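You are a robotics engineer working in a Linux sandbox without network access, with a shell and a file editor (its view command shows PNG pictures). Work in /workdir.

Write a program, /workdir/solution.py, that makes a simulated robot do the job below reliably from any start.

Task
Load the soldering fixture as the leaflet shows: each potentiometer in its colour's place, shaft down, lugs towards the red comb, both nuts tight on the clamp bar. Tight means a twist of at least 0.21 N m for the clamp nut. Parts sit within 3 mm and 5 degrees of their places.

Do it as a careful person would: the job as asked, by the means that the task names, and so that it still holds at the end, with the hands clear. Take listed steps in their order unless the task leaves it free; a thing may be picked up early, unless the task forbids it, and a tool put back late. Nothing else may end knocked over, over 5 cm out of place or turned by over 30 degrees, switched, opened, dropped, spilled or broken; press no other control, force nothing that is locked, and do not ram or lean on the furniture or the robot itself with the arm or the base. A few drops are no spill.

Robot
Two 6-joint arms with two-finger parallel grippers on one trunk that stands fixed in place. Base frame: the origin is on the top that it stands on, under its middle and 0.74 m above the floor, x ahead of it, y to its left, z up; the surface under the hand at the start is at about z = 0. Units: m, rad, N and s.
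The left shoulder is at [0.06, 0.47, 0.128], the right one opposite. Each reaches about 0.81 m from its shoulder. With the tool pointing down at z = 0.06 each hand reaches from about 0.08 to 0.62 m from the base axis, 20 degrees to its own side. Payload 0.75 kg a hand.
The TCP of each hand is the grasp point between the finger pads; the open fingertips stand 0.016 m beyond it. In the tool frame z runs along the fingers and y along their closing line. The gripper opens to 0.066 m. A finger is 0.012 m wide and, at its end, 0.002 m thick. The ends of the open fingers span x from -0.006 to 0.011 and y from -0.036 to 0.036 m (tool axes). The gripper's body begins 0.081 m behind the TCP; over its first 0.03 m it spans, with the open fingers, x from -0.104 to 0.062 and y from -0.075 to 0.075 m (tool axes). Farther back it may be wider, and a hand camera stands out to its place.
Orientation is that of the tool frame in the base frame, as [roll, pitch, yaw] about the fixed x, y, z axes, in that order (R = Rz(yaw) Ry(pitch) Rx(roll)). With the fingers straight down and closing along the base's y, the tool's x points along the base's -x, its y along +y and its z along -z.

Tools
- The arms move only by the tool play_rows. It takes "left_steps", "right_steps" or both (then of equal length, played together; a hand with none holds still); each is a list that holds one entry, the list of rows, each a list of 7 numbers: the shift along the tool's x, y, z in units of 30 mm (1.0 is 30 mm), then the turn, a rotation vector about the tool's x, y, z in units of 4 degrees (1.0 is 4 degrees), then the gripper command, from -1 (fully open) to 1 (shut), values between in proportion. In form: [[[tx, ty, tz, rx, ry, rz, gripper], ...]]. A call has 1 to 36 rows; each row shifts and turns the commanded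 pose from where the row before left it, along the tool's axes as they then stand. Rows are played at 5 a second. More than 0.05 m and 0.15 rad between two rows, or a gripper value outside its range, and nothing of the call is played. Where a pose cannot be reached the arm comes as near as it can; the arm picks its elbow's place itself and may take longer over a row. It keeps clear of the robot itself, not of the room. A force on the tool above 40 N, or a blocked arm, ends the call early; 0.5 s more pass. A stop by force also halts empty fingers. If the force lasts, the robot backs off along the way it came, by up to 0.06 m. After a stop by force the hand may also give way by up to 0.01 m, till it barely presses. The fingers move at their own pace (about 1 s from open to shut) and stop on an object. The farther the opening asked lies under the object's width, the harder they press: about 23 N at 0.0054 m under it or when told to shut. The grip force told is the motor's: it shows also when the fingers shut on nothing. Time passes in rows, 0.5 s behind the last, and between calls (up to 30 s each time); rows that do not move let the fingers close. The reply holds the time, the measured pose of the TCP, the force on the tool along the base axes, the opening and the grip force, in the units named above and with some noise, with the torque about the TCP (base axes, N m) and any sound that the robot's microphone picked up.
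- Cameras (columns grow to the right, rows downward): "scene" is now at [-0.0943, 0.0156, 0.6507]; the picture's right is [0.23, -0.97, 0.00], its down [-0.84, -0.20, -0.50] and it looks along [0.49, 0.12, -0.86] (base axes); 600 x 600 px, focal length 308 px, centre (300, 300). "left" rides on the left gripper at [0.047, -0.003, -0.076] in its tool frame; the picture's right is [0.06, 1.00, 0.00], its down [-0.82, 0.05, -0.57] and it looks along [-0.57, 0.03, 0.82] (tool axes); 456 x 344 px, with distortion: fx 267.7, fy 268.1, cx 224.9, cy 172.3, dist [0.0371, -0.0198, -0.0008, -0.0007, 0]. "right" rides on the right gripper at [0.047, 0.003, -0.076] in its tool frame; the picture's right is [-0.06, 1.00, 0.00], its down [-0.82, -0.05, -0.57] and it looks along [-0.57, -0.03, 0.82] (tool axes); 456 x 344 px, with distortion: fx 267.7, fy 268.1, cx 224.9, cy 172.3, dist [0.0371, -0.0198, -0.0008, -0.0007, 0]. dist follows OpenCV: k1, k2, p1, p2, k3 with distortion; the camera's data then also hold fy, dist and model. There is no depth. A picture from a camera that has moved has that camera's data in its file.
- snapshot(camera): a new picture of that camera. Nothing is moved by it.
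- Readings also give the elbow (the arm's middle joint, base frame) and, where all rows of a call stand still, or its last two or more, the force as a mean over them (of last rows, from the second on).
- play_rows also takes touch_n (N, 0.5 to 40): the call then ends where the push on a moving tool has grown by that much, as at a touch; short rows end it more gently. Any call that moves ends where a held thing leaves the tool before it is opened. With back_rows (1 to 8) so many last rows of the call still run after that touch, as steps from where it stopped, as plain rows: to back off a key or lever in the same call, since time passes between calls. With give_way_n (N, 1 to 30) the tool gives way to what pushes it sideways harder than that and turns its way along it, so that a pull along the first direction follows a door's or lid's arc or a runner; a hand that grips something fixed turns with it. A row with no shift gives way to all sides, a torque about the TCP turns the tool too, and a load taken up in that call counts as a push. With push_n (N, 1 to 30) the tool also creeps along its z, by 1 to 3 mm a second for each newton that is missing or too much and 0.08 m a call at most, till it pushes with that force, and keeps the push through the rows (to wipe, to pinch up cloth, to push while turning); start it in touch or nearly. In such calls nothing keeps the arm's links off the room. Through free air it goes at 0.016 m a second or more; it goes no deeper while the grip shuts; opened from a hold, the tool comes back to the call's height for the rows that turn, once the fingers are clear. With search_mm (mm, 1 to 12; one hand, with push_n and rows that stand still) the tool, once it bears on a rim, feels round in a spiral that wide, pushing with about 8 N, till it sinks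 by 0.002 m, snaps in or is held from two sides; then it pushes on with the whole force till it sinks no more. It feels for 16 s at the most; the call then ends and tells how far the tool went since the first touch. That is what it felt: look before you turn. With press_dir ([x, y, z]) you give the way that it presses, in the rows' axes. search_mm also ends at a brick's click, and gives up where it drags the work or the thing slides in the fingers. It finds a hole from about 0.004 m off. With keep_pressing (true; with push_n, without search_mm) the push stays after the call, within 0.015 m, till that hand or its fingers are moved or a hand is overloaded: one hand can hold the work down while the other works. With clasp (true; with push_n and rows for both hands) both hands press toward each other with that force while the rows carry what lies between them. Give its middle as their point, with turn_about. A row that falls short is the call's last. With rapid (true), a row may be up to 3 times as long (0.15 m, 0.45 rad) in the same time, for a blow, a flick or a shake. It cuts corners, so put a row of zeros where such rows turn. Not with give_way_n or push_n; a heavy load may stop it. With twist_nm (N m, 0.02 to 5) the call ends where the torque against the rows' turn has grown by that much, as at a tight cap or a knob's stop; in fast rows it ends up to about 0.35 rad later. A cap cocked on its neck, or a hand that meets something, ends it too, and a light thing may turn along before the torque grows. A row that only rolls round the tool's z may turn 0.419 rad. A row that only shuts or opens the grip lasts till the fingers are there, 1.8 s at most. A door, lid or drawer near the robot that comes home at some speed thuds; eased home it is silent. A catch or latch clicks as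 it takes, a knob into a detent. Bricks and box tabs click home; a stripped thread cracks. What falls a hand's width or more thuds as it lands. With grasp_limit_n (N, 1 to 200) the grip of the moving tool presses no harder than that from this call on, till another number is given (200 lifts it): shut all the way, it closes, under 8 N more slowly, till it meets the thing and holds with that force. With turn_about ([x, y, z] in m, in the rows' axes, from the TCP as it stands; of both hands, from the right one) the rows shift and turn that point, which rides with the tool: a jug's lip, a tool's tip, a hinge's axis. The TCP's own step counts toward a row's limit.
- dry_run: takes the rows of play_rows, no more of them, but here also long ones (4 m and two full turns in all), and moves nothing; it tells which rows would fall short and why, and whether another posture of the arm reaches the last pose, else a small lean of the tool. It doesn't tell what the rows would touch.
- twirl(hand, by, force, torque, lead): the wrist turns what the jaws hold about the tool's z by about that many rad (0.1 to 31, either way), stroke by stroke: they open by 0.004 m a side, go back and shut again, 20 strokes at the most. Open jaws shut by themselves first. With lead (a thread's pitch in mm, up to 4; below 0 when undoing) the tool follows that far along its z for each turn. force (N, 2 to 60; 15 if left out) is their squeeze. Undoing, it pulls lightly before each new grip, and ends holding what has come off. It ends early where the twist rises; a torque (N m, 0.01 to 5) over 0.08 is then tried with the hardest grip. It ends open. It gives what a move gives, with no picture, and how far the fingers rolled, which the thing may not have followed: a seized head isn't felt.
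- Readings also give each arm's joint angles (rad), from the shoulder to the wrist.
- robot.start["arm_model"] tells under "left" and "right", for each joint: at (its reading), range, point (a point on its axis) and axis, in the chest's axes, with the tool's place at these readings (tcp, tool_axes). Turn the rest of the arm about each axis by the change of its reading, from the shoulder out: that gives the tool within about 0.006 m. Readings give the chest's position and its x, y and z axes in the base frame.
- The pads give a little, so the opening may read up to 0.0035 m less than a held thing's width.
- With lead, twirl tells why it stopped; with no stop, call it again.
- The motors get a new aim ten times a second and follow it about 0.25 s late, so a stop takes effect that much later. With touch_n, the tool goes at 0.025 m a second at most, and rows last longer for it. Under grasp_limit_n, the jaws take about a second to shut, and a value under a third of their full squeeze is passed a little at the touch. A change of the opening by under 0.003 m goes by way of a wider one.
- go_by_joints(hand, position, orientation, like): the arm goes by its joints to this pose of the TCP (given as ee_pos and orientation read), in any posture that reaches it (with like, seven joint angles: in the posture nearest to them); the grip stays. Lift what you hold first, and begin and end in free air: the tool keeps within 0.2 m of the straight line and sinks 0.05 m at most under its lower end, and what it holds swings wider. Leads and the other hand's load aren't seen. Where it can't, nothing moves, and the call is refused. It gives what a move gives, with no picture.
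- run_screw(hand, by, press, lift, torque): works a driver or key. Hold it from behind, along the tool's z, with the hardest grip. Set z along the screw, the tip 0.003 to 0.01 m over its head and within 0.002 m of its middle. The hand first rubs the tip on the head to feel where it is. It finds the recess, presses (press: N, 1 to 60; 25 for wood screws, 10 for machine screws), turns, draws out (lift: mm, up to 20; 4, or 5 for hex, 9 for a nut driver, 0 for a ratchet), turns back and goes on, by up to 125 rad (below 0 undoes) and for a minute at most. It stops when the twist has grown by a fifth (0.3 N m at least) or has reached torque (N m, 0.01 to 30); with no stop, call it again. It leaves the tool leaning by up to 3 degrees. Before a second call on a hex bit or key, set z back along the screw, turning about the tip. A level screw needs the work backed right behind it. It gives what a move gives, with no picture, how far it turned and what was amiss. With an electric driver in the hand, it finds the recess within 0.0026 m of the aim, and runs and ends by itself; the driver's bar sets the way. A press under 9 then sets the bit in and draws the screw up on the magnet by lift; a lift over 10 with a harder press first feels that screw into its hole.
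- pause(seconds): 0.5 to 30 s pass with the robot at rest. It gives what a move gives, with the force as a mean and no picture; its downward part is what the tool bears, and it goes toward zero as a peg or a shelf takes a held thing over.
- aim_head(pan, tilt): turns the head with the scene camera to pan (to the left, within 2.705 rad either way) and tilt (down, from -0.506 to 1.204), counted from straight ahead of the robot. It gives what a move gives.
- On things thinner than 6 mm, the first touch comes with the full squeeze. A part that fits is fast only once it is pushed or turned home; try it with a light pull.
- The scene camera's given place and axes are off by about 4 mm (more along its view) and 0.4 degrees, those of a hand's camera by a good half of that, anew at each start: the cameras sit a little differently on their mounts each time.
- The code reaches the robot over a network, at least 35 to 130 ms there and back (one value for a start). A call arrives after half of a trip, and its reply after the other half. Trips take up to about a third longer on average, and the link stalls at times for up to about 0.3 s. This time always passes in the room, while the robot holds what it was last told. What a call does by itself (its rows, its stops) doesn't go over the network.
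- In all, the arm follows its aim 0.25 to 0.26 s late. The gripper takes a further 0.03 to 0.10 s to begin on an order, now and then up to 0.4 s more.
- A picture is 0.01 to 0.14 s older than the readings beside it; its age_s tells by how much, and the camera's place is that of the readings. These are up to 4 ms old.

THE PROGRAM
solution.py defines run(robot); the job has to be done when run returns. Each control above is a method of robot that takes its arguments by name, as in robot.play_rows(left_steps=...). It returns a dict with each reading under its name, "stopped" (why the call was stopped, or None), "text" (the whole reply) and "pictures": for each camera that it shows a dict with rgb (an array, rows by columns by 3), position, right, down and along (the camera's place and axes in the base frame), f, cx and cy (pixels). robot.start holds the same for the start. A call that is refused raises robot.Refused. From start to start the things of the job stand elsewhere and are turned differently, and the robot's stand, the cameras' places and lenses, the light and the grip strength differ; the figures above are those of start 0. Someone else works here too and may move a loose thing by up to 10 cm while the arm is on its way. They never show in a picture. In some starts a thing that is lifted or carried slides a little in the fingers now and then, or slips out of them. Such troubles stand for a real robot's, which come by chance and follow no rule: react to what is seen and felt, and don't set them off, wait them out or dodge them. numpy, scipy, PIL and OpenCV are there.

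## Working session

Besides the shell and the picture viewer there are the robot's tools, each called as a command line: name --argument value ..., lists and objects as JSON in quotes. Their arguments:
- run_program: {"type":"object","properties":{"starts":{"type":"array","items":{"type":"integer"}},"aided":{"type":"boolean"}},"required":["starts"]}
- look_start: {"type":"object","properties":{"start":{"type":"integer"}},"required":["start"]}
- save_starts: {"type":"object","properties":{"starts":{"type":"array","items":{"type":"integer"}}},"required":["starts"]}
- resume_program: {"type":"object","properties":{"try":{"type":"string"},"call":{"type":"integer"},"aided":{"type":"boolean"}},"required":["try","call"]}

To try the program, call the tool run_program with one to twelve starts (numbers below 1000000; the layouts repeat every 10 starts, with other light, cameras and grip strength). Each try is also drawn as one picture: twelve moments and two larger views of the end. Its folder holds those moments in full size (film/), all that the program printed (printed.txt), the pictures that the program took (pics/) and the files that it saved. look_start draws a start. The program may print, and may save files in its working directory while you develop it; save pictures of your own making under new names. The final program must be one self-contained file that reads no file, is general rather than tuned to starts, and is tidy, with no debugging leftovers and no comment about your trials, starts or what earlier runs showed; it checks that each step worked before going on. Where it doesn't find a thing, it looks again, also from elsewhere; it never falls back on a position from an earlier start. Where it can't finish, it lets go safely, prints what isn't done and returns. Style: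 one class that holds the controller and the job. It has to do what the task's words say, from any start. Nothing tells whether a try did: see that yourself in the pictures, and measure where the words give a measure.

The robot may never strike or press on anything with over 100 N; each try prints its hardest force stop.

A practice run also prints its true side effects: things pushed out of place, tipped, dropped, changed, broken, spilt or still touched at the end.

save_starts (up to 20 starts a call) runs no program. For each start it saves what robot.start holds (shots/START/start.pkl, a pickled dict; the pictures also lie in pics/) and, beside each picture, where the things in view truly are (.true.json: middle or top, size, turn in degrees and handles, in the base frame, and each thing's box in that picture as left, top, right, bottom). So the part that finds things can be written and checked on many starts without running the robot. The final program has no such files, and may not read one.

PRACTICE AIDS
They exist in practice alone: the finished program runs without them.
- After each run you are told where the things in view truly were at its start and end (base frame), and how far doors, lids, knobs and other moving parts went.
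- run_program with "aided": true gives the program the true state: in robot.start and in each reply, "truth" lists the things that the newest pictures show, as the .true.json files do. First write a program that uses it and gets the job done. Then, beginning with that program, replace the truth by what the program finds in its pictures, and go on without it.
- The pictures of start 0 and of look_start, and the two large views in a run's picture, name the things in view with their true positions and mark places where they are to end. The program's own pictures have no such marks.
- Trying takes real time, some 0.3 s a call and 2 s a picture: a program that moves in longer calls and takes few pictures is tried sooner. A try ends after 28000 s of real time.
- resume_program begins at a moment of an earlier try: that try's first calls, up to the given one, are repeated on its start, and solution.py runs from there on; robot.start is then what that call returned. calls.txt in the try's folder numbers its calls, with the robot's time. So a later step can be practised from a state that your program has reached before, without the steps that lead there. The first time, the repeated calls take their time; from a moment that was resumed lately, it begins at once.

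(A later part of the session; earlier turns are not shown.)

```bash
cd /workdir; grep -E "ST |VISIT|fit|!!|Trace|Error" runs/020_start0/printed.txt | sed -E 's/ +/ /g; s/\[([0-9]+) [0-9]+s\]/\1/' | cut -c1-135 | head -230
```

```text
450 VISIT the right nut 0.1
452 fit 103 ['left'] {'plate': 1.0, 'nest': 0.61, 'comb': 0.71, 'clamp': 1.0, 'blue 6': 0.0, 'nut 10': 0.84} dl -0.19 0.28 -0.35 -0.03 
460 ST shut aim -2.367 q -2.381 lag 13.4 T [-0.03, 0.0, -0.01] F [-4.1, 7.2, 0.6] open 0.0271 23.3 tcp [-1.21 -1.35 -0.6 ]
461 ST aim -2.300 q -2.320 lag 20.4 T [-0.05, -0.14, 0.06] F [-6.0, 8.3, 0.3] open 0.0271 23.0 tcp [-1.42 -1.23 -0.62]
462 ST aim -2.100 q -2.123 lag 23.3 T [-0.09, -0.23, 0.03] F [-6.2, 8.0, -0.8] open 0.0271 23.0 tcp [-1.87 -1. -0.53]
463 ST aim -1.900 q -1.924 lag 23.6 T [-0.09, -0.18, 0.04] F [-6.6, 11.5, -0.3] open 0.0271 22.7 tcp [-2.13 -0.69 -0.55]
464 ST aim -1.700 q -1.719 lag 19.4 T [-0.04, -0.11, 0.01] F [-7.1, 9.9, 3.9] open 0.0271 23.1 tcp [-2.68 -0.48 -0.66]
465 ST aim -1.500 q -1.519 lag 19.0 T [-0.05, -0.11, 0.08] F [-7.2, 11.5, 0.4] open 0.0271 23.0 tcp [-2.82 -0.09 -0.69]
466 ST aim -1.300 q -1.321 lag 20.6 T [-0.06, -0.07, 0.07] F [-6.5, 11.7, -0.2] open 0.0271 23.5 tcp [-2.68 0.33 -0.69]
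467 ST aim -1.100 q -1.120 lag 19.7 T [0.05, 0.11, 0.08] F [-5.4, 8.7, 9.7] open 0.0271 23.3 tcp [-2.7 0.78 -0.81]
468 ST aim -0.900 q -0.920 lag 19.6 T [0.11, 0.1, 0.07] F [-4.3, 9.2, 8.9] open 0.0271 23.1 tcp [-2.57 1.42 -0.92]
469 ST aim -0.700 q -0.718 lag 18.1 T [0.09, 0.07, 0.07] F [-5.9, 10.1, 6.0] open 0.0271 22.6 tcp [-2.2 1.68 -1.03]
470 ST aim -0.500 q -0.521 lag 20.9 T [0.12, -0.06, 0.05] F [-9.3, 17.0, -0.5] open 0.0271 23.3 tcp [-1.78 1.94 -0.86]
471 ST aim -0.300 q -0.321 lag 20.9 T [0.23, -0.07, 0.02] F [-5.2, 11.5, 2.5] open 0.0271 23.1 tcp [-1.46 2.14 -0.96]
472 ST aim -0.100 q -0.122 lag 22.1 T [0.32, 0.0, 0.02] F [-3.9, 8.1, 4.1] open 0.0271 23.2 tcp [-0.97 2.43 -1.38]
473 ST aim 0.100 q 0.080 lag 20.3 T [0.29, -0.07, 0.03] F [-6.8, 12.3, 1.2] open 0.0271 22.7 tcp [-0.57 2.37 -1.41]
474 ST aim 0.300 q 0.276 lag 24.1 T [0.24, -0.02, 0.02] F [-6.8, 11.0, 1.9] open 0.0271 22.6 tcp [-0.38 2.41 -1.61]
475 ST aim 0.500 q 0.481 lag 18.9 T [0.22, -0.13, 0.03] F [-4.9, 11.3, 1.3] open 0.0271 22.7 tcp [-0.1 2.36 -1.7 ]
476 ST aim 0.700 q 0.681 lag 19.4 T [0.16, -0.2, 0.03] F [-4.9, 12.5, 0.2] open 0.0271 23.0 tcp [ 0.35 2.14 -1.59]
477 ST aim 0.900 q 0.883 lag 17.0 T [0.2, -0.07, 0.05] F [-4.9, 11.1, 1.0] open 0.0271 23.2 tcp [ 0.63 2.01 -1.69]
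478 ST aim 1.100 q 1.081 lag 18.6 T [0.15, -0.1, 0.05] F [-5.2, 10.6, 0.3] open 0.0271 22.8 tcp [ 0.97 1.82 -1.58]
479 ST aim 1.300 q 1.282 lag 17.6 T [0.22, 0.08, 0.0] F [-2.4, 6.1, 5.3] open 0.0271 23.0 tcp [ 1.15 1.64 -1.67]
480 ST aim 1.500 q 1.485 lag 15.4 T [-0.03, -0.14, 0.02] F [-5.5, 13.1, 0.8] open 0.0271 22.8 tcp [ 1.28 1.27 -1.65]
481 ST aim 1.700 q 1.682 lag 17.8 T [0.2, 0.04, 0.04] F [-2.0, 4.6, 2.5] open 0.0271 23.2 tcp [ 1.3 1. -1.54]
482 ST aim 1.900 q 1.881 lag 19.2 T [0.22, 0.0, 0.0] F [-2.3, 3.6, 1.2] open 0.0271 22.8 tcp [ 1.26 0.72 -1.61]
483 ST aim 2.100 q 2.079 lag 20.6 T [0.23, -0.01, 0.04] F [-2.5, 5.5, 1.1] open 0.0271 22.8 tcp [ 1.32 0.55 -1.71]
484 ST aim 2.300 q 2.281 lag 19.0 T [0.31, -0.05, 0.01] F [-2.3, 4.9, 0.2] open 0.0271 23.2 tcp [ 1.18 0.25 -1.69]
485 ST aim 2.500 q 2.482 lag 18.4 T [0.27, -0.06, 0.06] F [-2.6, 6.1, 1.2] open 0.0271 23.4 tcp [ 0.95 0.12 -1.58]
486 ST open aim 2.500 q 2.485 lag 15.1 T [0.0, 0.0, -0.01] F [0.5, 1.3, -1.0] open 0.0409 0.1 tcp [ 1.25 0.21 -1.61]
491 ST shut aim -2.521 q -2.528 lag 7.5 T [0.07, 0.1, -0.01] F [3.3, -6.5, -0.2] open 0.0287 23.1 tcp [-0.77 0.53 0.31]
492 ST aim -2.300 q -2.317 lag 16.9 T [-0.01, 0.24, 0.06] F [1.5, -8.2, 0.0] open 0.0281 22.8 tcp [-1.25 -0. 0.41]
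493 ST aim -2.100 q -2.122 lag 22.5 T [0.03, 0.22, 0.08] F [2.2, -6.6, 0.8] open 0.0281 23.0 tcp [-1.42 0.24 0.41]
494 ST aim -1.900 q -1.922 lag 22.2 T [0.07, 0.22, 0.05] F [1.6, -6.9, -0.1] open 0.0281 23.3 tcp [-1.55 0.41 0.31]
495 ST aim -1.700 q -1.723 lag 23.4 T [0.04, 0.19, 0.04] F [-0.1, -4.2, 1.1] open 0.0281 23.1 tcp [-1.71 0.55 0.2 ]
496 ST aim -1.500 q -1.521 lag 21.0 T [0.0, 0.07, 0.08] F [-0.2, -1.4, -2.9] open 0.0281 22.8 tcp [-1.74 0.85 0.18]
497 ST aim -1.300 q -1.322 lag 21.8 T [0.11, 0.1, 0.06] F [0.5, -3.0, 1.0] open 0.0281 22.5 tcp [-1.78 1.21 0.27]
498 ST aim -1.100 q -1.121 lag 21.3 T [0.27, 0.2, 0.04] F [0.5, -2.2, 0.1] open 0.0281 22.9 tcp [-1.74 1.48 0.24]
499 ST aim -0.900 q -0.925 lag 24.7 T [0.15, 0.02, 0.04] F [-0.1, 0.8, -3.8] open 0.0281 22.8 tcp [-1.6 1.64 0.23]
500 ST aim -0.700 q -0.717 lag 17.3 T [0.21, 0.02, 0.03] F [1.0, -3.7, -0.1] open 0.0281 22.8 tcp [-1.45 1.98 0.21]
501 ST aim -0.500 q -0.522 lag 21.9 T [0.33, 0.02, 0.03] F [1.7, -4.2, 0.0] open 0.0281 23.2 tcp [-1.24 2.25 0.23]
502 ST aim -0.300 q -0.323 lag 23.4 T [0.26, 0.01, 0.04] F [1.6, -4.0, 1.5] open 0.0281 23.1 tcp [-1.03 2.42 0.15]
503 ST aim -0.100 q -0.119 lag 19.5 T [0.22, -0.01, 0.06] F [0.2, -1.2, -1.0] open 0.0281 23.1 tcp [-0.82 2.45 0.25]
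504 ST aim 0.100 q 0.080 lag 20.4 T [-0.01, -0.05, 0.07] F [-1.1, 3.0, -6.9] open 0.0281 23.2 tcp [-0.51 2.5 0.25]
505 ST aim 0.300 q 0.283 lag 17.3 T [0.19, -0.11, 0.07] F [0.8, -0.2, 0.1] open 0.0281 22.8 tcp [-0.14 2.47 -0.06]
506 ST aim 0.500 q 0.478 lag 22.4 T [-0.06, 0.01, 0.05] F [0.0, 3.7, -3.4] open 0.0281 23.0 tcp [0.14 2.42 0.01]
507 ST aim 0.700 q 0.675 lag 24.7 T [0.14, 0.07, 0.14] F [1.9, -1.2, -0.3] open 0.0271 23.3 tcp [0.19 2.68 0.03]
508 ST hold aim 0.700 q 0.681 lag 18.8 T [0.17, 0.09, 0.06] F [1.4, -1.9, 0.9] open 0.0271 23.4 tcp [0.21 2.58 0.02]
509 ST hold aim 0.700 q 0.683 lag 16.8 T [0.16, 0.1, 0.0] F [1.5, -1.5, 0.4] open 0.0271 22.9 tcp [0.21 2.57 0.02]
510 ST back aim 0.670 q 0.666 lag 4.2 T [-0.01, -0.18, -0.08] F [-1.4, 5.5, -4.7] open 0.0271 22.4 tcp [0.21 2.59 0.12]
511 ST open aim 0.670 q 0.664 lag 5.8 T [-0.02, 0.05, -0.01] F [-0.9, 1.4, -0.2] open 0.0409 0.1 tcp [0.5 2.7 0.2]
512 VISIT the left nut 0.3
514 fit 104 ['left'] {'plate': 0.69, 'nest': 0.81, 'comb': 0.82, 'clamp': 0.83, 'green 1': 0.0, 'green 2': 0.06, 'green 3': 0.27, 'gree
522 ST shut aim -2.362 q -2.378 lag 16.4 T [-0.01, -0.07, -0.08] F [-1.4, -1.1, 3.3] open 0.0281 22.9 tcp [-0.29 0.32 -1.66]
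523 ST aim -2.300 q -2.327 lag 27.0 T [-0.04, -0.02, 0.03] F [-0.4, -0.2, 3.4] open 0.0281 22.6 tcp [-0.4 0.19 -1.65]
524 ST aim -2.100 q -2.135 lag 34.8 T [-0.07, 0.02, 0.06] F [-0.5, -0.9, 2.2] open 0.0281 22.4 tcp [-0.23 0.29 -1.65]
525 ST aim -1.900 q -1.934 lag 33.8 T [-0.11, 0.1, 0.06] F [0.0, 0.2, 2.9] open 0.0281 23.0 tcp [-0.37 0.34 -1.67]
526 ST aim -1.700 q -1.730 lag 30.3 T [-0.02, 0.06, 0.05] F [0.7, -0.5, 4.0] open 0.0281 23.2 tcp [-0.59 0.36 -1.79]
527 ST aim -1.500 q -1.522 lag 22.4 T [-0.01, 0.08, 0.04] F [-0.2, 0.0, 2.1] open 0.0281 23.1 tcp [-0.68 0.48 -1.86]
528 ST aim -1.300 q -1.325 lag 25.0 T [0.06, 0.07, 0.04] F [-0.4, -0.4, 2.3] open 0.0281 23.3 tcp [-0.65 0.67 -1.85]
529 ST aim -1.100 q -1.123 lag 23.2 T [0.11, 0.09, 0.02] F [2.2, -1.8, 2.3] open 0.0281 22.8 tcp [-0.88 0.75 -1.78]
530 ST aim -0.900 q -0.927 lag 27.0 T [0.0, 0.06, 0.05] F [1.4, -2.0, 3.3] open 0.0281 22.5 tcp [-0.78 0.86 -1.78]
531 ST aim -0.700 q -0.728 lag 28.4 T [0.09, -0.01, 0.04] F [1.0, 0.8, 1.9] open 0.0277 22.6 tcp [-0.84 0.96 -1.91]
532 ST aim -0.500 q -0.525 lag 25.1 T [0.06, -0.04, 0.01] F [-1.9, 0.2, 2.9] open 0.0277 22.4 tcp [-0.83 1.14 -1.89]
533 ST aim -0.300 q -0.326 lag 26.2 T [0.07, 0.06, 0.08] F [0.1, 0.1, 1.7] open 0.0271 22.8 tcp [-1.24 1.71 -1.91]
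534 ST aim -0.100 q -0.131 lag 30.9 T [0.07, 0.1, 0.05] F [2.7, -1.4, 1.3] open 0.0271 23.1 tcp [-1.16 1.82 -2.01]
535 ST aim 0.100 q 0.070 lag 29.9 T [0.11, 0.02, 0.04] F [1.3, -1.3, 0.4] open 0.0271 23.3 tcp [-0.97 2.03 -2. ]
536 ST aim 0.300 q 0.270 lag 29.6 T [0.11, 0.07, 0.03] F [2.6, -0.5, -0.7] open 0.0271 23.2 tcp [-0.86 2.05 -2.03]
537 ST aim 0.500 q 0.471 lag 28.9 T [0.03, 0.06, 0.08] F [1.9, -1.6, 0.2] open 0.0271 22.8 tcp [-0.59 1.78 -2.09]
538 ST aim 0.700 q 0.672 lag 27.7 T [0.01, 0.17, 0.07] F [3.1, -1.9, -0.4] open 0.0271 22.9 tcp [-0.37 1.93 -2.18]
539 ST aim 0.900 q 0.869 lag 30.6 T [-0.01, 0.12, 0.09] F [1.9, -1.6, -5.1] open 0.0271 23.2 tcp [-0.26 1.93 -2.2 ]
540 ST aim 0.940 q 0.915 lag 25.4 T [-0.04, -0.22, 0.02] F [0.8, 0.5, -4.4] open 0.0271 23.1 tcp [-0.15 1.95 -2.22]
541 ST aim 1.140 q 1.112 lag 28.1 T [0.03, 0.14, 0.05] F [3.0, -0.7, -4.8] open 0.0271 22.2 tcp [ 0.23 2.16 -2.53]
542 ST aim 1.340 q 1.308 lag 32.4 T [0.06, 0.13, 0.05] F [4.2, -2.6, -3.2] open 0.0271 23.0 tcp [ 0.34 2.06 -2.5 ]
543 ST aim 1.540 q 1.508 lag 31.9 T [0.1, 0.2, 0.03] F [5.5, -4.3, -1.4] open 0.0271 23.0 tcp [ 0.56 1.98 -2.49]
544 ST aim 1.740 q 1.710 lag 29.5 T [0.14, 0.18, 0.05] F [5.5, -4.1, 0.0] open 0.0271 23.3 tcp [ 0.65 1.8 -2.58]
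545 ST aim 1.940 q 1.909 lag 31.1 T [0.14, 0.12, 0.05] F [2.8, -2.4, 1.1] open 0.0271 23.1 tcp [ 0.79 1.71 -2.58]
546 ST aim 2.140 q 2.105 lag 35.0 T [-0.05, 0.08, 0.1] F [3.5, -3.0, 0.5] open 0.0271 23.4 tcp [ 0.71 1.41 -2.28]
547 ST aim 2.180 q 2.155 lag 25.3 T [0.19, 0.07, 0.02] F [3.5, -1.8, 0.5] open 0.0271 23.1 tcp [ 0.72 1.3 -2.31]
548 ST aim 2.380 q 2.346 lag 34.1 T [-0.08, 0.06, 0.07] F [4.1, -2.8, 0.1] open 0.0271 23.0 tcp [ 0.8 1.2 -2.31]
549 ST aim 2.580 q 2.557 lag 23.3 T [0.21, 0.06, 0.04] F [3.4, -3.6, 0.4] open 0.0271 22.7 tcp [ 0.75 1.02 -2.39]
550 ST open aim 2.580 q 2.560 lag 20.5 T [-0.06, -0.1, -0.01] F [-0.5, 0.6, -0.2] open 0.0399 0.1 tcp [-0.37 1.89 -2.53]
553 ST shut aim -2.460 q -2.491 lag 30.8 T [-0.04, 0.14, 0.03] F [1.5, -0.8, -0.2] open 0.029 23.3 tcp [-0.19 -0.06 -0.58]
554 ST aim -2.300 q -2.331 lag 30.9 T [-0.03, -0.06, 0.03] F [-0.1, -1.0, -0.2] open 0.029 23.1 tcp [-0.3 -0.14 -0.58]
555 ST aim -2.100 q -2.135 lag 34.7 T [-0.05, 0.04, 0.05] F [-0.7, 0.9, -1.0] open 0.029 23.2 tcp [-0.51 -0.28 -0.48]
556 ST aim -1.900 q -1.935 lag 34.8 T [-0.02, 0.03, 0.06] F [-1.2, 1.0, -0.1] open 0.029 22.8 tcp [-0.69 -0.28 -0.49]
557 ST aim -1.700 q -1.736 lag 35.7 T [-0.1, -0.09, 0.03] F [0.2, 0.5, -0.2] open 0.029 22.9 tcp [-0.92 -0.18 -0.53]
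558 ST aim -1.500 q -1.532 lag 31.7 T [-0.08, -0.06, 0.04] F [-1.8, 1.0, -0.9] open 0.029 23.0 tcp [-1.03 0.1 -0.46]
559 ST aim -1.300 q -1.334 lag 33.7 T [-0.08, 0.05, 0.07] F [-1.2, 0.9, 1.5] open 0.029 23.0 tcp [-1.24 0.29 -0.58]
560 ST aim -1.100 q -1.127 lag 27.2 T [-0.08, -0.02, 0.07] F [-3.3, 1.8, -0.4] open 0.029 22.9 tcp [-1.32 0.38 -0.57]
561 ST aim -0.900 q -0.931 lag 31.5 T [-0.12, 0.0, 0.06] F [-2.4, 3.2, -0.1] open 0.029 23.4 tcp [-1.46 0.77 -0.5 ]
562 ST aim -0.700 q -0.729 lag 28.5 T [-0.11, 0.04, 0.09] F [-0.8, 0.5, 1.7] open 0.029 23.4 tcp [-1.47 0.99 -0.56]
563 ST aim -0.660 q -0.693 lag 33.4 T [-0.1, 0.17, 0.04] F [-2.1, 0.3, -0.1] open 0.029 23.1 tcp [-1.47 0.99 -0.47]
564 ST aim -0.460 q -0.494 lag 34.1 T [-0.11, 0.06, 0.12] F [-2.2, 1.8, 0.0] open 0.029 22.5 tcp [-1.39 1.18 -0.48]
565 ST aim -0.420 q -0.446 lag 25.7 T [-0.14, 0.05, 0.04] F [-2.9, 1.7, 0.0] open 0.029 23.0 tcp [-1.35 1.31 -0.46]
566 ST aim -0.220 q -0.253 lag 33.5 T [-0.07, 0.05, 0.06] F [-1.9, 2.8, -0.4] open 0.029 22.9 tcp [-1.31 1.4 -0.48]
567 ST aim -0.020 q -0.056 lag 36.4 T [-0.07, 0.1, 0.1] F [1.8, 0.3, 0.2] open 0.029 23.0 tcp [-1.22 1.51 -0.48]
568 ST aim 0.020 q -0.005 lag 25.4 T [0.23, -0.02, 0.05] F [-0.3, -0.4, -0.1] open 0.029 23.0 tcp [-1.19 1.63 -0.48]
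569 ST aim 0.220 q 0.184 lag 35.8 T [-0.05, 0.08, 0.06] F [0.9, 0.9, -2.0] open 0.029 23.0 tcp [-0.99 1.75 -0.37]
570 ST aim 0.420 q 0.384 lag 35.7 T [0.0, 0.12, 0.07] F [0.5, 0.4, -2.4] open 0.029 22.7 tcp [-0.91 1.84 -0.37]
571 ST aim 0.620 q 0.588 lag 32.3 T [-0.03, 0.14, 0.08] F [1.4, 1.5, -2.3] open 0.029 23.0 tcp [-0.91 1.87 -0.47]
572 ST aim 0.820 q 0.785 lag 35.2 T [0.01, 0.19, 0.13] F [2.6, 0.3, -1.7] open 0.029 23.2 tcp [-0.7 1.98 -0.49]
573 ST aim 0.860 q 0.829 lag 31.2 T [-0.01, 0.16, 0.08] F [2.5, -0.8, -2.2] open 0.029 22.5 tcp [-0.69 1.97 -0.47]
574 ST aim 1.060 q 1.024 lag 35.7 T [0.03, 0.22, 0.09] F [3.2, 0.1, -2.2] open 0.029 23.4 tcp [-0.48 2. -0.46]
575 ST aim 1.100 q 1.065 lag 35.3 T [0.05, 0.08, 0.07] F [1.9, 1.0, -3.5] open 0.029 23.1 tcp [-0.49 1.9 -0.36]
576 ST aim 1.300 q 1.261 lag 38.7 T [0.07, 0.19, 0.09] F [2.4, -0.7, -1.5] open 0.029 23.1 tcp [-0.36 1.91 -0.65]
577 ST aim 1.340 q 1.309 lag 31.1 T [0.04, 0.12, 0.09] F [1.7, 0.5, -3.1] open 0.029 23.4 tcp [-0.37 1.81 -0.56]
578 ST aim 1.380 q 1.347 lag 33.3 T [0.03, 0.02, 0.1] F [1.3, -0.3, -3.4] open 0.029 23.3 tcp [-0.37 1.82 -0.56]
579 ST aim 1.420 q 1.384 lag 36.0 T [0.01, 0.08, 0.1] F [1.3, 0.6, -4.7] open 0.029 23.5 tcp [-0.27 1.82 -0.56]
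580 ST aim 1.460 q 1.428 lag 31.8 T [0.09, 0.2, 0.07] F [1.2, 1.1, -1.8] open 0.029 22.8 tcp [-0.27 1.82 -0.56]
581 ST aim 1.660 q 1.622 lag 37.9 T [0.07, 0.13, 0.1] F [3.1, -1.0, -0.2] open 0.029 22.8 tcp [-0.14 1.74 -0.64]
582 ST aim 1.700 q 1.666 lag 33.6 T [0.06, 0.1, 0.1] F [4.5, -1.0, -1.2] open 0.029 23.2 tcp [-0.14 1.74 -0.65]
583 ST aim 1.740 q 1.709 lag 31.5 T [0.09, 0.11, 0.09] F [3.0, -0.9, -3.8] open 0.029 22.4 tcp [-0.06 1.65 -0.56]
584 ST aim 1.780 q 1.745 lag 35.3 T [0.09, 0.12, 0.09] F [1.9, -1.8, -2.7] open 0.029 23.1 tcp [-0.05 1.65 -0.54]
585 ST aim 1.820 q 1.787 lag 33.2 T [0.04, 0.05, 0.09] F [3.3, -1.2, -3.7] open 0.029 23.4 tcp [-0.04 1.64 -0.54]
586 ST aim 1.860 q 1.824 lag 36.0 T [0.1, 0.12, 0.1] F [4.6, -1.0, -3.5] open 0.029 23.0 tcp [-0.04 1.64 -0.54]
587 ST aim 1.900 q 1.864 lag 36.0 T [0.1, 0.12, 0.08] F [2.0, -0.1, -4.3] open 0.029 23.3 tcp [-0.07 1.57 -0.52]
588 ST aim 2.100 q 2.068 lag 32.2 T [0.11, 0.03, 0.1] F [3.2, -1.0, -3.4] open 0.029 22.5 tcp [ 0.08 1.45 -0.55]
589 ST aim 2.140 q 2.103 lag 37.0 T [0.15, 0.1, 0.06] F [3.2, -1.5, -0.5] open 0.029 22.9 tcp [ 0.07 1.46 -0.51]
590 ST aim 2.340 q 2.313 lag 27.5 T [0.07, -0.01, 0.09] F [2.0, -0.9, -4.8] open 0.029 23.4 tcp [ 0.4 1.2 -0.29]
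591 ST aim 2.380 q 2.351 lag 29.4 T [0.08, 0.06, 0.13] F [2.2, -1.0, -3.9] open 0.0287 23.2 tcp [ 0.42 1.19 -0.31]
592 ST aim 2.420 q 2.389 lag 31.3 T [0.11, 0.04, 0.08] F [3.0, -1.5, -3.4] open 0.0287 23.0 tcp [ 0.43 1.19 -0.29]
593 ST aim 2.620 q 2.583 lag 37.5 T [-0.01, -0.01, 0.1] F [2.2, -2.2, -0.5] open 0.0274 23.0 tcp [1.53 0.72 0.04]
594 ST open aim 2.620 q 2.601 lag 18.7 T [-0.05, -0.07, 0.04] F [1.7, -0.6, -0.7] open 0.0403 0.1 tcp [1.62 0.61 0.23]
596 ST shut aim -2.500 q -2.520 lag 20.3 T [0.02, 0.09, 0.0] F [2.0, -1.3, 0.8] open 0.0284 23.1 tcp [ 0.02 -0.29 0.71]
597 ST aim -2.300 q -2.333 lag 33.0 T [-0.07, -0.02, 0.08] F [0.4, 0.1, -3.1] open 0.0284 23.2 tcp [-0.17 -0.39 0.72]
598 ST aim -2.100 q -2.146 lag 45.6 T [-0.11, 0.1, 0.15] F [0.3, -0.9, 0.2] open 0.0284 22.8 tcp [-0.48 -0.46 0.74]
599 ST aim -2.060 q -2.093 lag 33.1 T [0.04, -0.04, 0.1] F [0.0, -0.8, -0.1] open 0.0284 22.9 tcp [-0.6 -0.47 0.72]
600 ST aim -2.020 q -2.055 lag 34.6 T [0.11, 0.17, 0.08] F [-0.3, -0.9, -0.3] open 0.0284 23.0 tcp [-0.56 -0.44 0.74]
601 ST aim -1.820 q -1.862 lag 42.4 T [-0.03, 0.01, 0.12] F [-1.0, -2.0, -0.8] open 0.0284 22.9 tcp [-0.85 -0.47 1.02]
602 ST aim -1.780 q -1.812 lag 32.2 T [0.14, 0.11, 0.14] F [1.6, -3.4, 0.8] open 0.0284 23.3 tcp [-0.96 -0.48 1. ]
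603 ST aim -1.740 q -1.782 lag 42.3 T [-0.04, 0.07, 0.19] F [0.0, -0.2, -0.3] open 0.0284 23.3 tcp [-0.95 -0.39 1.1 ]
604 ST aim -1.700 q -1.733 lag 33.5 T [0.01, -0.02, 0.15] F [0.1, -1.0, -0.2] open 0.0284 23.0 tcp [-1.04 -0.39 1. ]
605 ST aim -1.660 q -1.697 lag 36.6 T [-0.13, -0.13, 0.12] F [-3.5, -0.3, -0.2] open 0.0284 23.0 tcp [-1.04 -0.39 1.1 ]
606 ST aim -1.620 q -1.653 lag 33.1 T [-0.01, -0.02, 0.15] F [-1.3, -0.5, -5.5] open 0.0284 22.9 tcp [-1.17 -0.4 1.11]
607 ST aim -1.580 q -1.614 lag 34.0 T [-0.06, 0.05, 0.17] F [-0.7, 0.4, -0.5] open 0.0284 22.8 tcp [-1.14 -0.3 1.02]
608 ST aim -1.540 q -1.568 lag 27.9 T [0.23, 0.16, 0.13] F [-0.5, 0.7, 0.9] open 0.0284 22.8 tcp [-1.26 -0.29 0.99]
609 ST aim -1.500 q -1.540 lag 39.6 T [-0.1, -0.08, 0.14] F [-0.2, -0.8, 0.3] open 0.0284 22.8 tcp [-1.29 -0.31 0.98]
610 ST aim -1.460 q -1.489 lag 29.1 T [0.04, 0.01, 0.15] F [0.5, -1.6, 0.2] open 0.0284 22.8 tcp [-1.33 -0.29 1. ]
611 ST aim -1.420 q -1.457 lag 36.7 T [-0.02, -0.05, 0.15] F [-1.5, -0.3, -0.2] open 0.0284 23.0 tcp [-1.37 -0.29 0.98]
612 ST aim -1.380 q -1.421 lag 41.4 T [-0.17, 0.08, 0.18] F [-1.2, -1.0, -0.3] open 0.0284 23.2 tcp [-1.48 -0.38 0.75]
613 ST aim -1.340 q -1.374 lag 34.3 T [-0.15, 0.08, 0.18] F [-1.1, -1.7, -0.3] open 0.0284 22.7 tcp [-1.48 -0.39 0.76]
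614 ST aim -1.300 q -1.329 lag 29.0 T [-0.03, -0.06, 0.16] F [-2.2, 0.3, 0.5] open 0.0284 23.4 tcp [-1.57 -0.38 0.74]
615 ST aim -1.260 q -1.294 lag 34.0 T [0.07, -0.05, 0.19] F [-2.8, 0.2, -0.4] open 0.0284 22.9 tcp [-1.58 -0.28 0.72]
616 ST aim -1.220 q -1.259 lag 38.7 T [0.14, 0.27, 0.17] F [-1.0, -0.5, 0.8] open 0.0284 23.3 tcp [-1.7 -0.27 0.72]
617 ST aim -1.180 q -1.214 lag 33.7 T [-0.06, -0.07, 0.15] F [-1.1, -0.4, -3.3] open 0.0284 23.1 tcp [-1.7 -0.19 0.83]
618 ST aim -1.140 q -1.176 lag 36.0 T [0.2, 0.27, 0.19] F [-0.2, -2.4, 0.1] open 0.0284 22.9 tcp [-1.82 -0.17 0.73]
619 ST aim -1.100 q -1.129 lag 29.3 T [0.17, 0.01, 0.19] F [-3.3, 0.7, -0.1] open 0.0284 22.9 tcp [-1.78 -0.07 0.75]
620 ST aim -1.060 q -1.100 lag 40.0 T [-0.04, 0.01, 0.17] F [-2.6, 1.0, -1.1] open 0.0284 22.7 tcp [-1.83 -0.09 0.73]
621 ST aim -1.020 q -1.062 lag 42.1 T [0.01, 0.14, 0.15] F [-0.3, -1.4, -0.3] open 0.0284 23.6 tcp [-1.91 0.02 0.72]
622 ST aim -0.980 q -1.022 lag 41.8 T [-0.08, -0.07, 0.22] F [-2.6, 1.7, -0.2] open 0.0284 22.4 tcp [-1.95 -0.01 0.72]
623 ST aim -0.940 q -0.983 lag 43.1 T [0.01, 0.17, 0.18] F [-0.8, 0.2, -0.6] open 0.0284 22.6 tcp [-1.92 0.09 0.64]
624 ST aim -0.900 q -0.936 lag 36.0 T [0.12, 0.16, 0.18] F [-1.7, -0.8, -0.3] open 0.0284 22.7 tcp [-2.07 0.41 0.74]
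625 ST aim -0.860 q -0.897 lag 37.2 T [0.08, -0.1, 0.19] F [-3.1, 0.5, 0.2] open 0.0284 22.5 tcp [-2.15 0.41 0.84]
626 ST aim -0.820 q -0.856 lag 35.5 T [0.14, 0.02, 0.19] F [-1.8, -1.1, 0.5] open 0.0284 22.9 tcp [-2.11 0.52 0.75]
627 ST aim -0.780 q -0.827 lag 46.9 T [-0.23, 0.02, 0.19] F [-2.5, 0.8, 0.3] open 0.0284 23.0 tcp [-2.16 0.5 0.83]
628 ST aim -0.740 q -0.770 lag 30.4 T [0.11, -0.08, 0.23] F [-1.7, -1.0, -0.2] open 0.0284 23.3 tcp [-2.22 0.63 0.83]
629 ST aim -0.700 q -0.742 lag 41.7 T [-0.05, 0.14, 0.19] F [-3.7, 1.6, 0.2] open 0.0284 23.0 tcp [-2.23 0.6 0.84]
630 ST aim -0.660 q -0.700 lag 40.0 T [-0.11, 0.16, 0.24] F [-3.4, 3.0, -0.4] open 0.0284 23.1 tcp [-2.23 0.71 0.82]
631 ST aim -0.620 q -0.662 lag 42.1 T [-0.07, 0.1, 0.22] F [-4.3, 2.1, -0.8] open 0.0284 23.1 tcp [-2.21 0.82 0.75]
632 ST aim -0.580 q -0.636 lag 55.6 T [0.06, 0.07, 0.36] F [-3.2, 0.8, 0.4] open 0.0284 23.4 tcp [-2.22 0.91 0.73]
633 ST hold aim -0.580 q -0.632 lag 52.4 T [0.12, 0.14, 0.35] F [-2.2, 0.1, -0.5] open 0.0284 22.3 tcp [-2.31 0.9 0.74]
634 ST hold aim -0.580 q -0.630 lag 50.4 T [0.14, 0.14, 0.32] F [-1.7, 0.4, 0.0] open 0.0284 22.6 tcp [-2.31 0.9 0.72]
635 ST back aim -0.610 q -0.634 lag 24.0 T [-0.11, 0.13, 0.01] F [-3.1, 2.4, 0.1] open 0.0284 22.9 tcp [-2.37 0.89 0.83]
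636 ST open aim -0.610 q -0.637 lag 27.2 T [-0.09, -0.04, 0.01] F [0.6, -0.1, -1.1] open 0.0406 0.0 tcp [-2.08 1.1 0.85]
637 VISIT the right nut 0.3
639 fit 105 ['left'] {'plate': 1.0, 'nest': 0.4, 'comb': 0.71, 'clamp': 1.0, 'blue 6': 0.0, 'nut 10': 0.83} dl -0.10 -0.05 -0.35 -0.04 
645 ST shut aim -2.500 q -2.514 lag 13.7 T [-0.02, 0.12, -0.05] F [-1.3, 2.8, 3.3] open 0.0271 22.6 tcp [-0.67 -0.46 -1.09]
646 ST aim -2.300 q -2.344 lag 44.1 T [-0.04, -0.21, 0.41] F [-3.4, 6.1, 0.4] open 0.0274 23.2 tcp [-0.54 -0.9 -0.97]
647 ST hold aim -2.300 q -2.334 lag 33.9 T [-0.16, -0.23, 0.31] F [-4.1, 5.2, -0.1] open 0.0271 22.9 tcp [-0.64 -0.92 -0.99]
648 ST hold aim -2.300 q -2.331 lag 30.8 T [-0.09, -0.18, 0.25] F [-4.6, 6.1, -0.7] open 0.0271 23.2 tcp [-0.63 -0.9 -0.98]
649 ST back aim -2.330 q -2.332 lag 1.9 T [0.14, 0.16, -0.04] F [0.3, -4.1, 8.7] open 0.0271 22.4 tcp [-0.64 -0.81 -1.08]
650 ST open aim -2.330 q -2.334 lag 4.0 T [0.05, 0.06, -0.01] F [1.9, -2.5, 0.8] open 0.0403 0.1 tcp [-0.55 -0.68 -1.19]
651 VISIT the left nut 0.3
653 fit 106 ['left'] {'plate': 0.71, 'nest': 0.77, 'comb': 0.86, 'clamp': 0.83, 'green 1': 0.0, 'green 2': 0.0, 'green 3': 0.12, 'green
661 ST shut aim -2.380 q -2.405 lag 25.2 T [-0.09, 0.1, -0.01] F [-2.3, 2.5, -0.2] open 0.0271 23.0 tcp [ 0.07 -0. 0.05]
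662 ST aim -2.300 q -2.360 lag 60.3 T [0.04, -0.11, 0.45] F [-2.5, -0.9, 0.2] open 0.0274 23.3 tcp [ 0.16 -0.23 0.06]
663 ST hold aim -2.300 q -2.349 lag 49.1 T [-0.07, -0.22, 0.33] F [-3.4, 2.6, -0.1] open 0.0274 23.3 tcp [ 0.16 -0.43 0.02]
664 ST hold aim -2.300 q -2.348 lag 47.5 T [-0.07, -0.19, 0.32] F [-5.1, 2.7, -0.3] open 0.0274 23.1 tcp [ 0.15 -0.42 0.04]
665 ST back aim -2.330 q -2.348 lag 17.5 T [-0.09, -0.17, -0.05] F [-3.6, 1.2, -1.4] open 0.0274 22.9 tcp [ 0.16 -0.43 0.14]
666 ST open aim -2.330 q -2.351 lag 21.2 T [-0.04, -0.01, 0.0] F [-1.5, 1.9, -1.5] open 0.0406 0.1 tcp [ 0.34 -0.43 0.23]
669 fit 107 ['left'] {'plate': 0.71, 'nest': 0.76, 'comb': 0.88, 'clamp': 0.87, 'green 1': 0.0, 'green 2': 0.0, 'green 3': 0.0, 'green 
677 ST shut -0.0026 aim 0.370 q 0.342 lag 28.0 T [-0.03, 0.24, 0.03] F [2.7, -3.0, 0.1] open 0.029 23.4 tcp [ 1.66 -2.31 0.81]
678 ST aim 0.050 q 0.045 lag 5.3 T [0.14, 0.04, -0.17] F [1.9, -1.0, 0.2] open 0.029 22.9 tcp [ 2.8 -1.65 0.95]
679 ST aim 0.100 q 0.061 lag 39.4 T [0.06, 0.07, 0.17] F [2.1, -2.7, 1.6] open 0.029 23.1 tcp [ 3.02 -1.76 0.85]
680 ST aim 0.150 q 0.111 lag 38.6 T [-0.02, -0.07, 0.14] F [1.7, -2.0, 0.5] open 0.0287 22.8 tcp [ 2.44 -1.56 0.93]
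681 ST aim 0.200 q 0.159 lag 40.9 T [-0.02, 0.03, 0.11] F [1.1, -0.3, 0.5] open 0.0287 23.1 tcp [ 2.32 -1.69 0.93]
682 ST aim 0.250 q 0.208 lag 42.4 T [-0.06, 0.0, 0.1] F [0.7, -2.3, 1.3] open 0.0284 23.1 tcp [ 1.93 -1.87 1.06]
683 ST aim 0.300 q 0.259 lag 40.6 T [0.02, 0.07, 0.07] F [1.7, -2.1, 1.0] open 0.0281 22.4 tcp [ 1.92 -2.2 1.06]
684 ST aim 0.350 q 0.323 lag 27.5 T [-0.07, 0.07, -0.05] F [0.5, -1.5, 0.5] open 0.0274 23.0 tcp [ 1.72 -2.31 1.15]
685 ST aim 0.400 q 0.351 lag 49.4 T [0.07, 0.07, 0.15] F [0.6, -2.9, 1.4] open 0.0271 22.9 tcp [ 1.62 -2.6 0.97]
686 ST aim 0.450 q 0.401 lag 48.6 T [-0.11, 0.06, 0.17] F [2.1, -3.3, 0.1] open 0.0271 23.0 tcp [ 1.42 -2.72 0.97]
687 ST aim 0.500 q 0.454 lag 46.0 T [-0.14, 0.14, 0.2] F [1.1, -2.5, 0.9] open 0.0271 22.9 tcp [ 1.24 -2.83 0.98]
688 ST aim 0.550 q 0.504 lag 45.6 T [0.04, 0.16, 0.19] F [0.0, -2.7, 0.7] open 0.0271 22.5 tcp [ 1.02 -2.92 0.89]
689 ST aim 0.600 q 0.556 lag 43.6 T [0.03, 0.05, 0.2] F [-0.7, -2.6, 1.6] open 0.0271 23.5 tcp [ 0.84 -3.01 0.88]
690 ST aim 0.650 q 0.607 lag 43.5 T [0.01, 0.05, 0.22] F [-1.2, -2.2, 2.2] open 0.0271 23.4 tcp [ 0.63 -3.11 0.92]
691 ST aim 0.700 q 0.656 lag 44.4 T [-0.11, 0.03, 0.23] F [-1.8, -0.8, 0.5] open 0.0271 22.8 tcp [ 0.44 -3.32 1.03]
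692 ST aim 0.750 q 0.692 lag 57.5 T [0.04, 0.07, 0.42] F [-1.1, -3.6, 0.4] open 0.0271 22.9 tcp [ 0.39 -3.31 1.05]
693 ST aim 0.800 q 0.727 lag 72.8 T [-0.16, -0.04, 0.7] F [1.7, -3.9, -0.1] open 0.0271 22.8 tcp [ 0.31 -3.31 1.05]
694 ST open aim 0.800 q 0.765 lag 34.7 T [-0.07, -0.07, -0.02] F [1.8, -0.8, -1.2] open 0.0502 0.1 tcp [ 1.62 -1.6 1.06]
700 ST shut -0.0026 aim 0.066 q 0.049 lag 17.5 T [-0.06, -0.07, 0.04] F [-1.1, 1.5, 0.0] open 0.0284 22.6 tcp [ 2.72 -2.07 -0.26]
701 ST aim 0.310 q 0.262 lag 47.9 T [-0.01, 0.0, 0.26] F [-0.9, -0.8, 0.2] open 0.029 23.2 tcp [ 2.12 -2.59 -0.23]
702 ST aim 0.360 q 0.321 lag 38.6 T [-0.02, 0.04, 0.2] F [-1.4, -0.9, 0.1] open 0.029 22.7 tcp [ 1.82 -2.89 -0.33]
703 ST aim 0.410 q 0.367 lag 43.2 T [0.02, 0.1, 0.18] F [-1.1, -0.2, 1.4] open 0.0287 23.2 tcp [ 1.8 -3.2 -0.31]
704 ST aim 0.460 q 0.422 lag 38.3 T [0.07, 0.09, 0.11] F [-1.7, -0.5, 2.2] open 0.0287 23.5 tcp [ 1.81 -3.3 -0.33]
705 ST aim 0.510 q 0.475 lag 35.3 T [0.01, 0.0, 0.09] F [-1.3, -1.1, 0.6] open 0.0284 23.1 tcp [ 1.59 -3.63 -0.41]
706 ST aim 0.560 q 0.526 lag 34.4 T [-0.01, -0.01, 0.03] F [-1.7, -1.1, 0.2] open 0.0281 23.0 tcp [ 1.39 -3.85 -0.41]
707 ST aim 0.610 q 0.583 lag 27.0 T [-0.02, -0.03, -0.02] F [-1.3, -2.7, 0.5] open 0.0274 23.2 tcp [ 1.01 -3.95 -0.52]
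708 ST aim 0.660 q 0.620 lag 40.1 T [0.11, 0.03, 0.2] F [-1.1, -2.6, 3.2] open 0.0271 22.3 tcp [ 0.92 -4.06 -0.5 ]
709 ST aim 0.710 q 0.658 lag 52.4 T [0.1, 0.02, 0.37] F [-1.5, -1.9, 2.8] open 0.0271 22.8 tcp [ 0.82 -4.25 -0.59]
710 ST aim 0.760 q 0.698 lag 62.1 T [0.07, -0.05, 0.47] F [-1.6, -2.1, -1.0] open 0.0271 23.2 tcp [ 0.72 -4.46 -0.59]
711 ST aim 0.810 q 0.756 lag 53.6 T [0.05, 0.02, 0.49] F [-2.3, -3.4, 0.5] open 0.0274 22.8 tcp [ 0.54 -5.07 -0.66]
712 ST aim 0.860 q 0.803 lag 57.1 T [-0.09, -0.18, 0.46] F [-3.4, -1.2, 0.2] open 0.0281 23.0 tcp [ 0.21 -5.19 -0.56]
713 ST aim 0.910 q 0.850 lag 60.5 T [-0.03, -0.07, 0.47] F [-2.7, -3.3, -0.8] open 0.0284 23.1 tcp [ 0.29 -5.84 -0.36]
714 ST aim 0.960 q 0.904 lag 56.1 T [-0.03, -0.08, 0.43] F [-4.0, -6.4, 0.2] open 0.0287 22.9 tcp [-0.28 -6.49 -0.42]
715 ST aim 1.010 q 0.954 lag 55.6 T [-0.03, -0.01, 0.41] F [-5.1, -3.2, 0.1] open 0.0287 23.3 tcp [-0.7 -6.99 -0.44]
716 ST aim 1.060 q 1.000 lag 60.5 T [0.05, 0.11, 0.4] F [-5.0, -6.7, 4.6] open 0.029 22.6 tcp [-1.14 -7.64 -0.36]
717 ST open aim 1.060 q 1.026 lag 33.8 T [-0.02, 0.02, 0.03] F [-0.5, -1.4, -0.2] open 0.0498 0.1 tcp [ 2.34 -4.55 -0.39]
720 ST shut -0.0026 aim 0.180 q 0.156 lag 24.2 T [-0.08, 0.02, 0.0] F [0.6, 1.8, 0.9] open 0.029 23.4 tcp [ 1.74 -1.81 -0.31]
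721 ST aim 0.570 q 0.534 lag 36.1 T [-0.02, -0.1, 0.01] F [-1.0, 0.8, -0.2] open 0.0281 23.0 tcp [ 0.85 -2.57 -0.32]
722 ST aim 0.620 q 0.585 lag 35.0 T [0.0, 0.04, 0.01] F [0.0, -1.5, 1.5] open 0.0274 22.4 tcp [ 0.72 -2.57 -0.44]
723 ST aim 0.670 q 0.620 lag 49.8 T [0.06, -0.03, 0.18] F [-0.2, -0.8, 1.6] open 0.0271 23.1 tcp [ 0.62 -2.58 -0.53]
724 ST aim 0.720 q 0.667 lag 53.4 T [-0.01, -0.14, 0.38] F [-0.9, -1.2, 0.1] open 0.0271 22.8 tcp [ 0.5 -2.57 -0.5 ]
725 ST aim 0.770 q 0.709 lag 61.3 T [0.04, -0.01, 0.46] F [-1.4, -3.0, 2.0] open 0.0274 22.6 tcp [ 0.36 -2.55 -0.56]
726 ST aim 0.820 q 0.764 lag 55.9 T [0.05, -0.08, 0.44] F [-3.7, -1.4, 0.9] open 0.0281 22.9 tcp [ 0.24 -2.64 -0.59]
727 ST aim 0.870 q 0.815 lag 55.0 T [-0.03, -0.1, 0.39] F [-2.9, 0.2, -0.1] open 0.0281 23.2 tcp [ 0.15 -2.75 -0.66]
728 ST aim 0.920 q 0.865 lag 54.9 T [0.0, -0.06, 0.37] F [-3.6, -1.1, 1.3] open 0.0284 23.5 tcp [-0.01 -2.95 -0.69]
729 ST aim 0.970 q 0.922 lag 47.9 T [0.02, -0.11, 0.35] F [-3.8, -1.0, 1.0] open 0.0287 23.0 tcp [-0.24 -3.21 -0.77]
730 ST aim 1.020 q 0.970 lag 50.3 T [-0.03, -0.15, 0.33] F [-4.6, -0.2, -0.1] open 0.029 23.2 tcp [-0.53 -3.5 -0.4 ]
731 ST aim 1.070 q 1.027 lag 43.5 T [0.01, -0.11, 0.26] F [-3.0, -1.4, 1.8] open 0.029 23.2 tcp [-0.75 -3.61 -0.52]
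732 ST aim 1.120 q 1.071 lag 48.8 T [-0.03, -0.05, 0.26] F [-4.4, -1.5, 1.5] open 0.029 23.6 tcp [-0.97 -3.79 -0.48]
```

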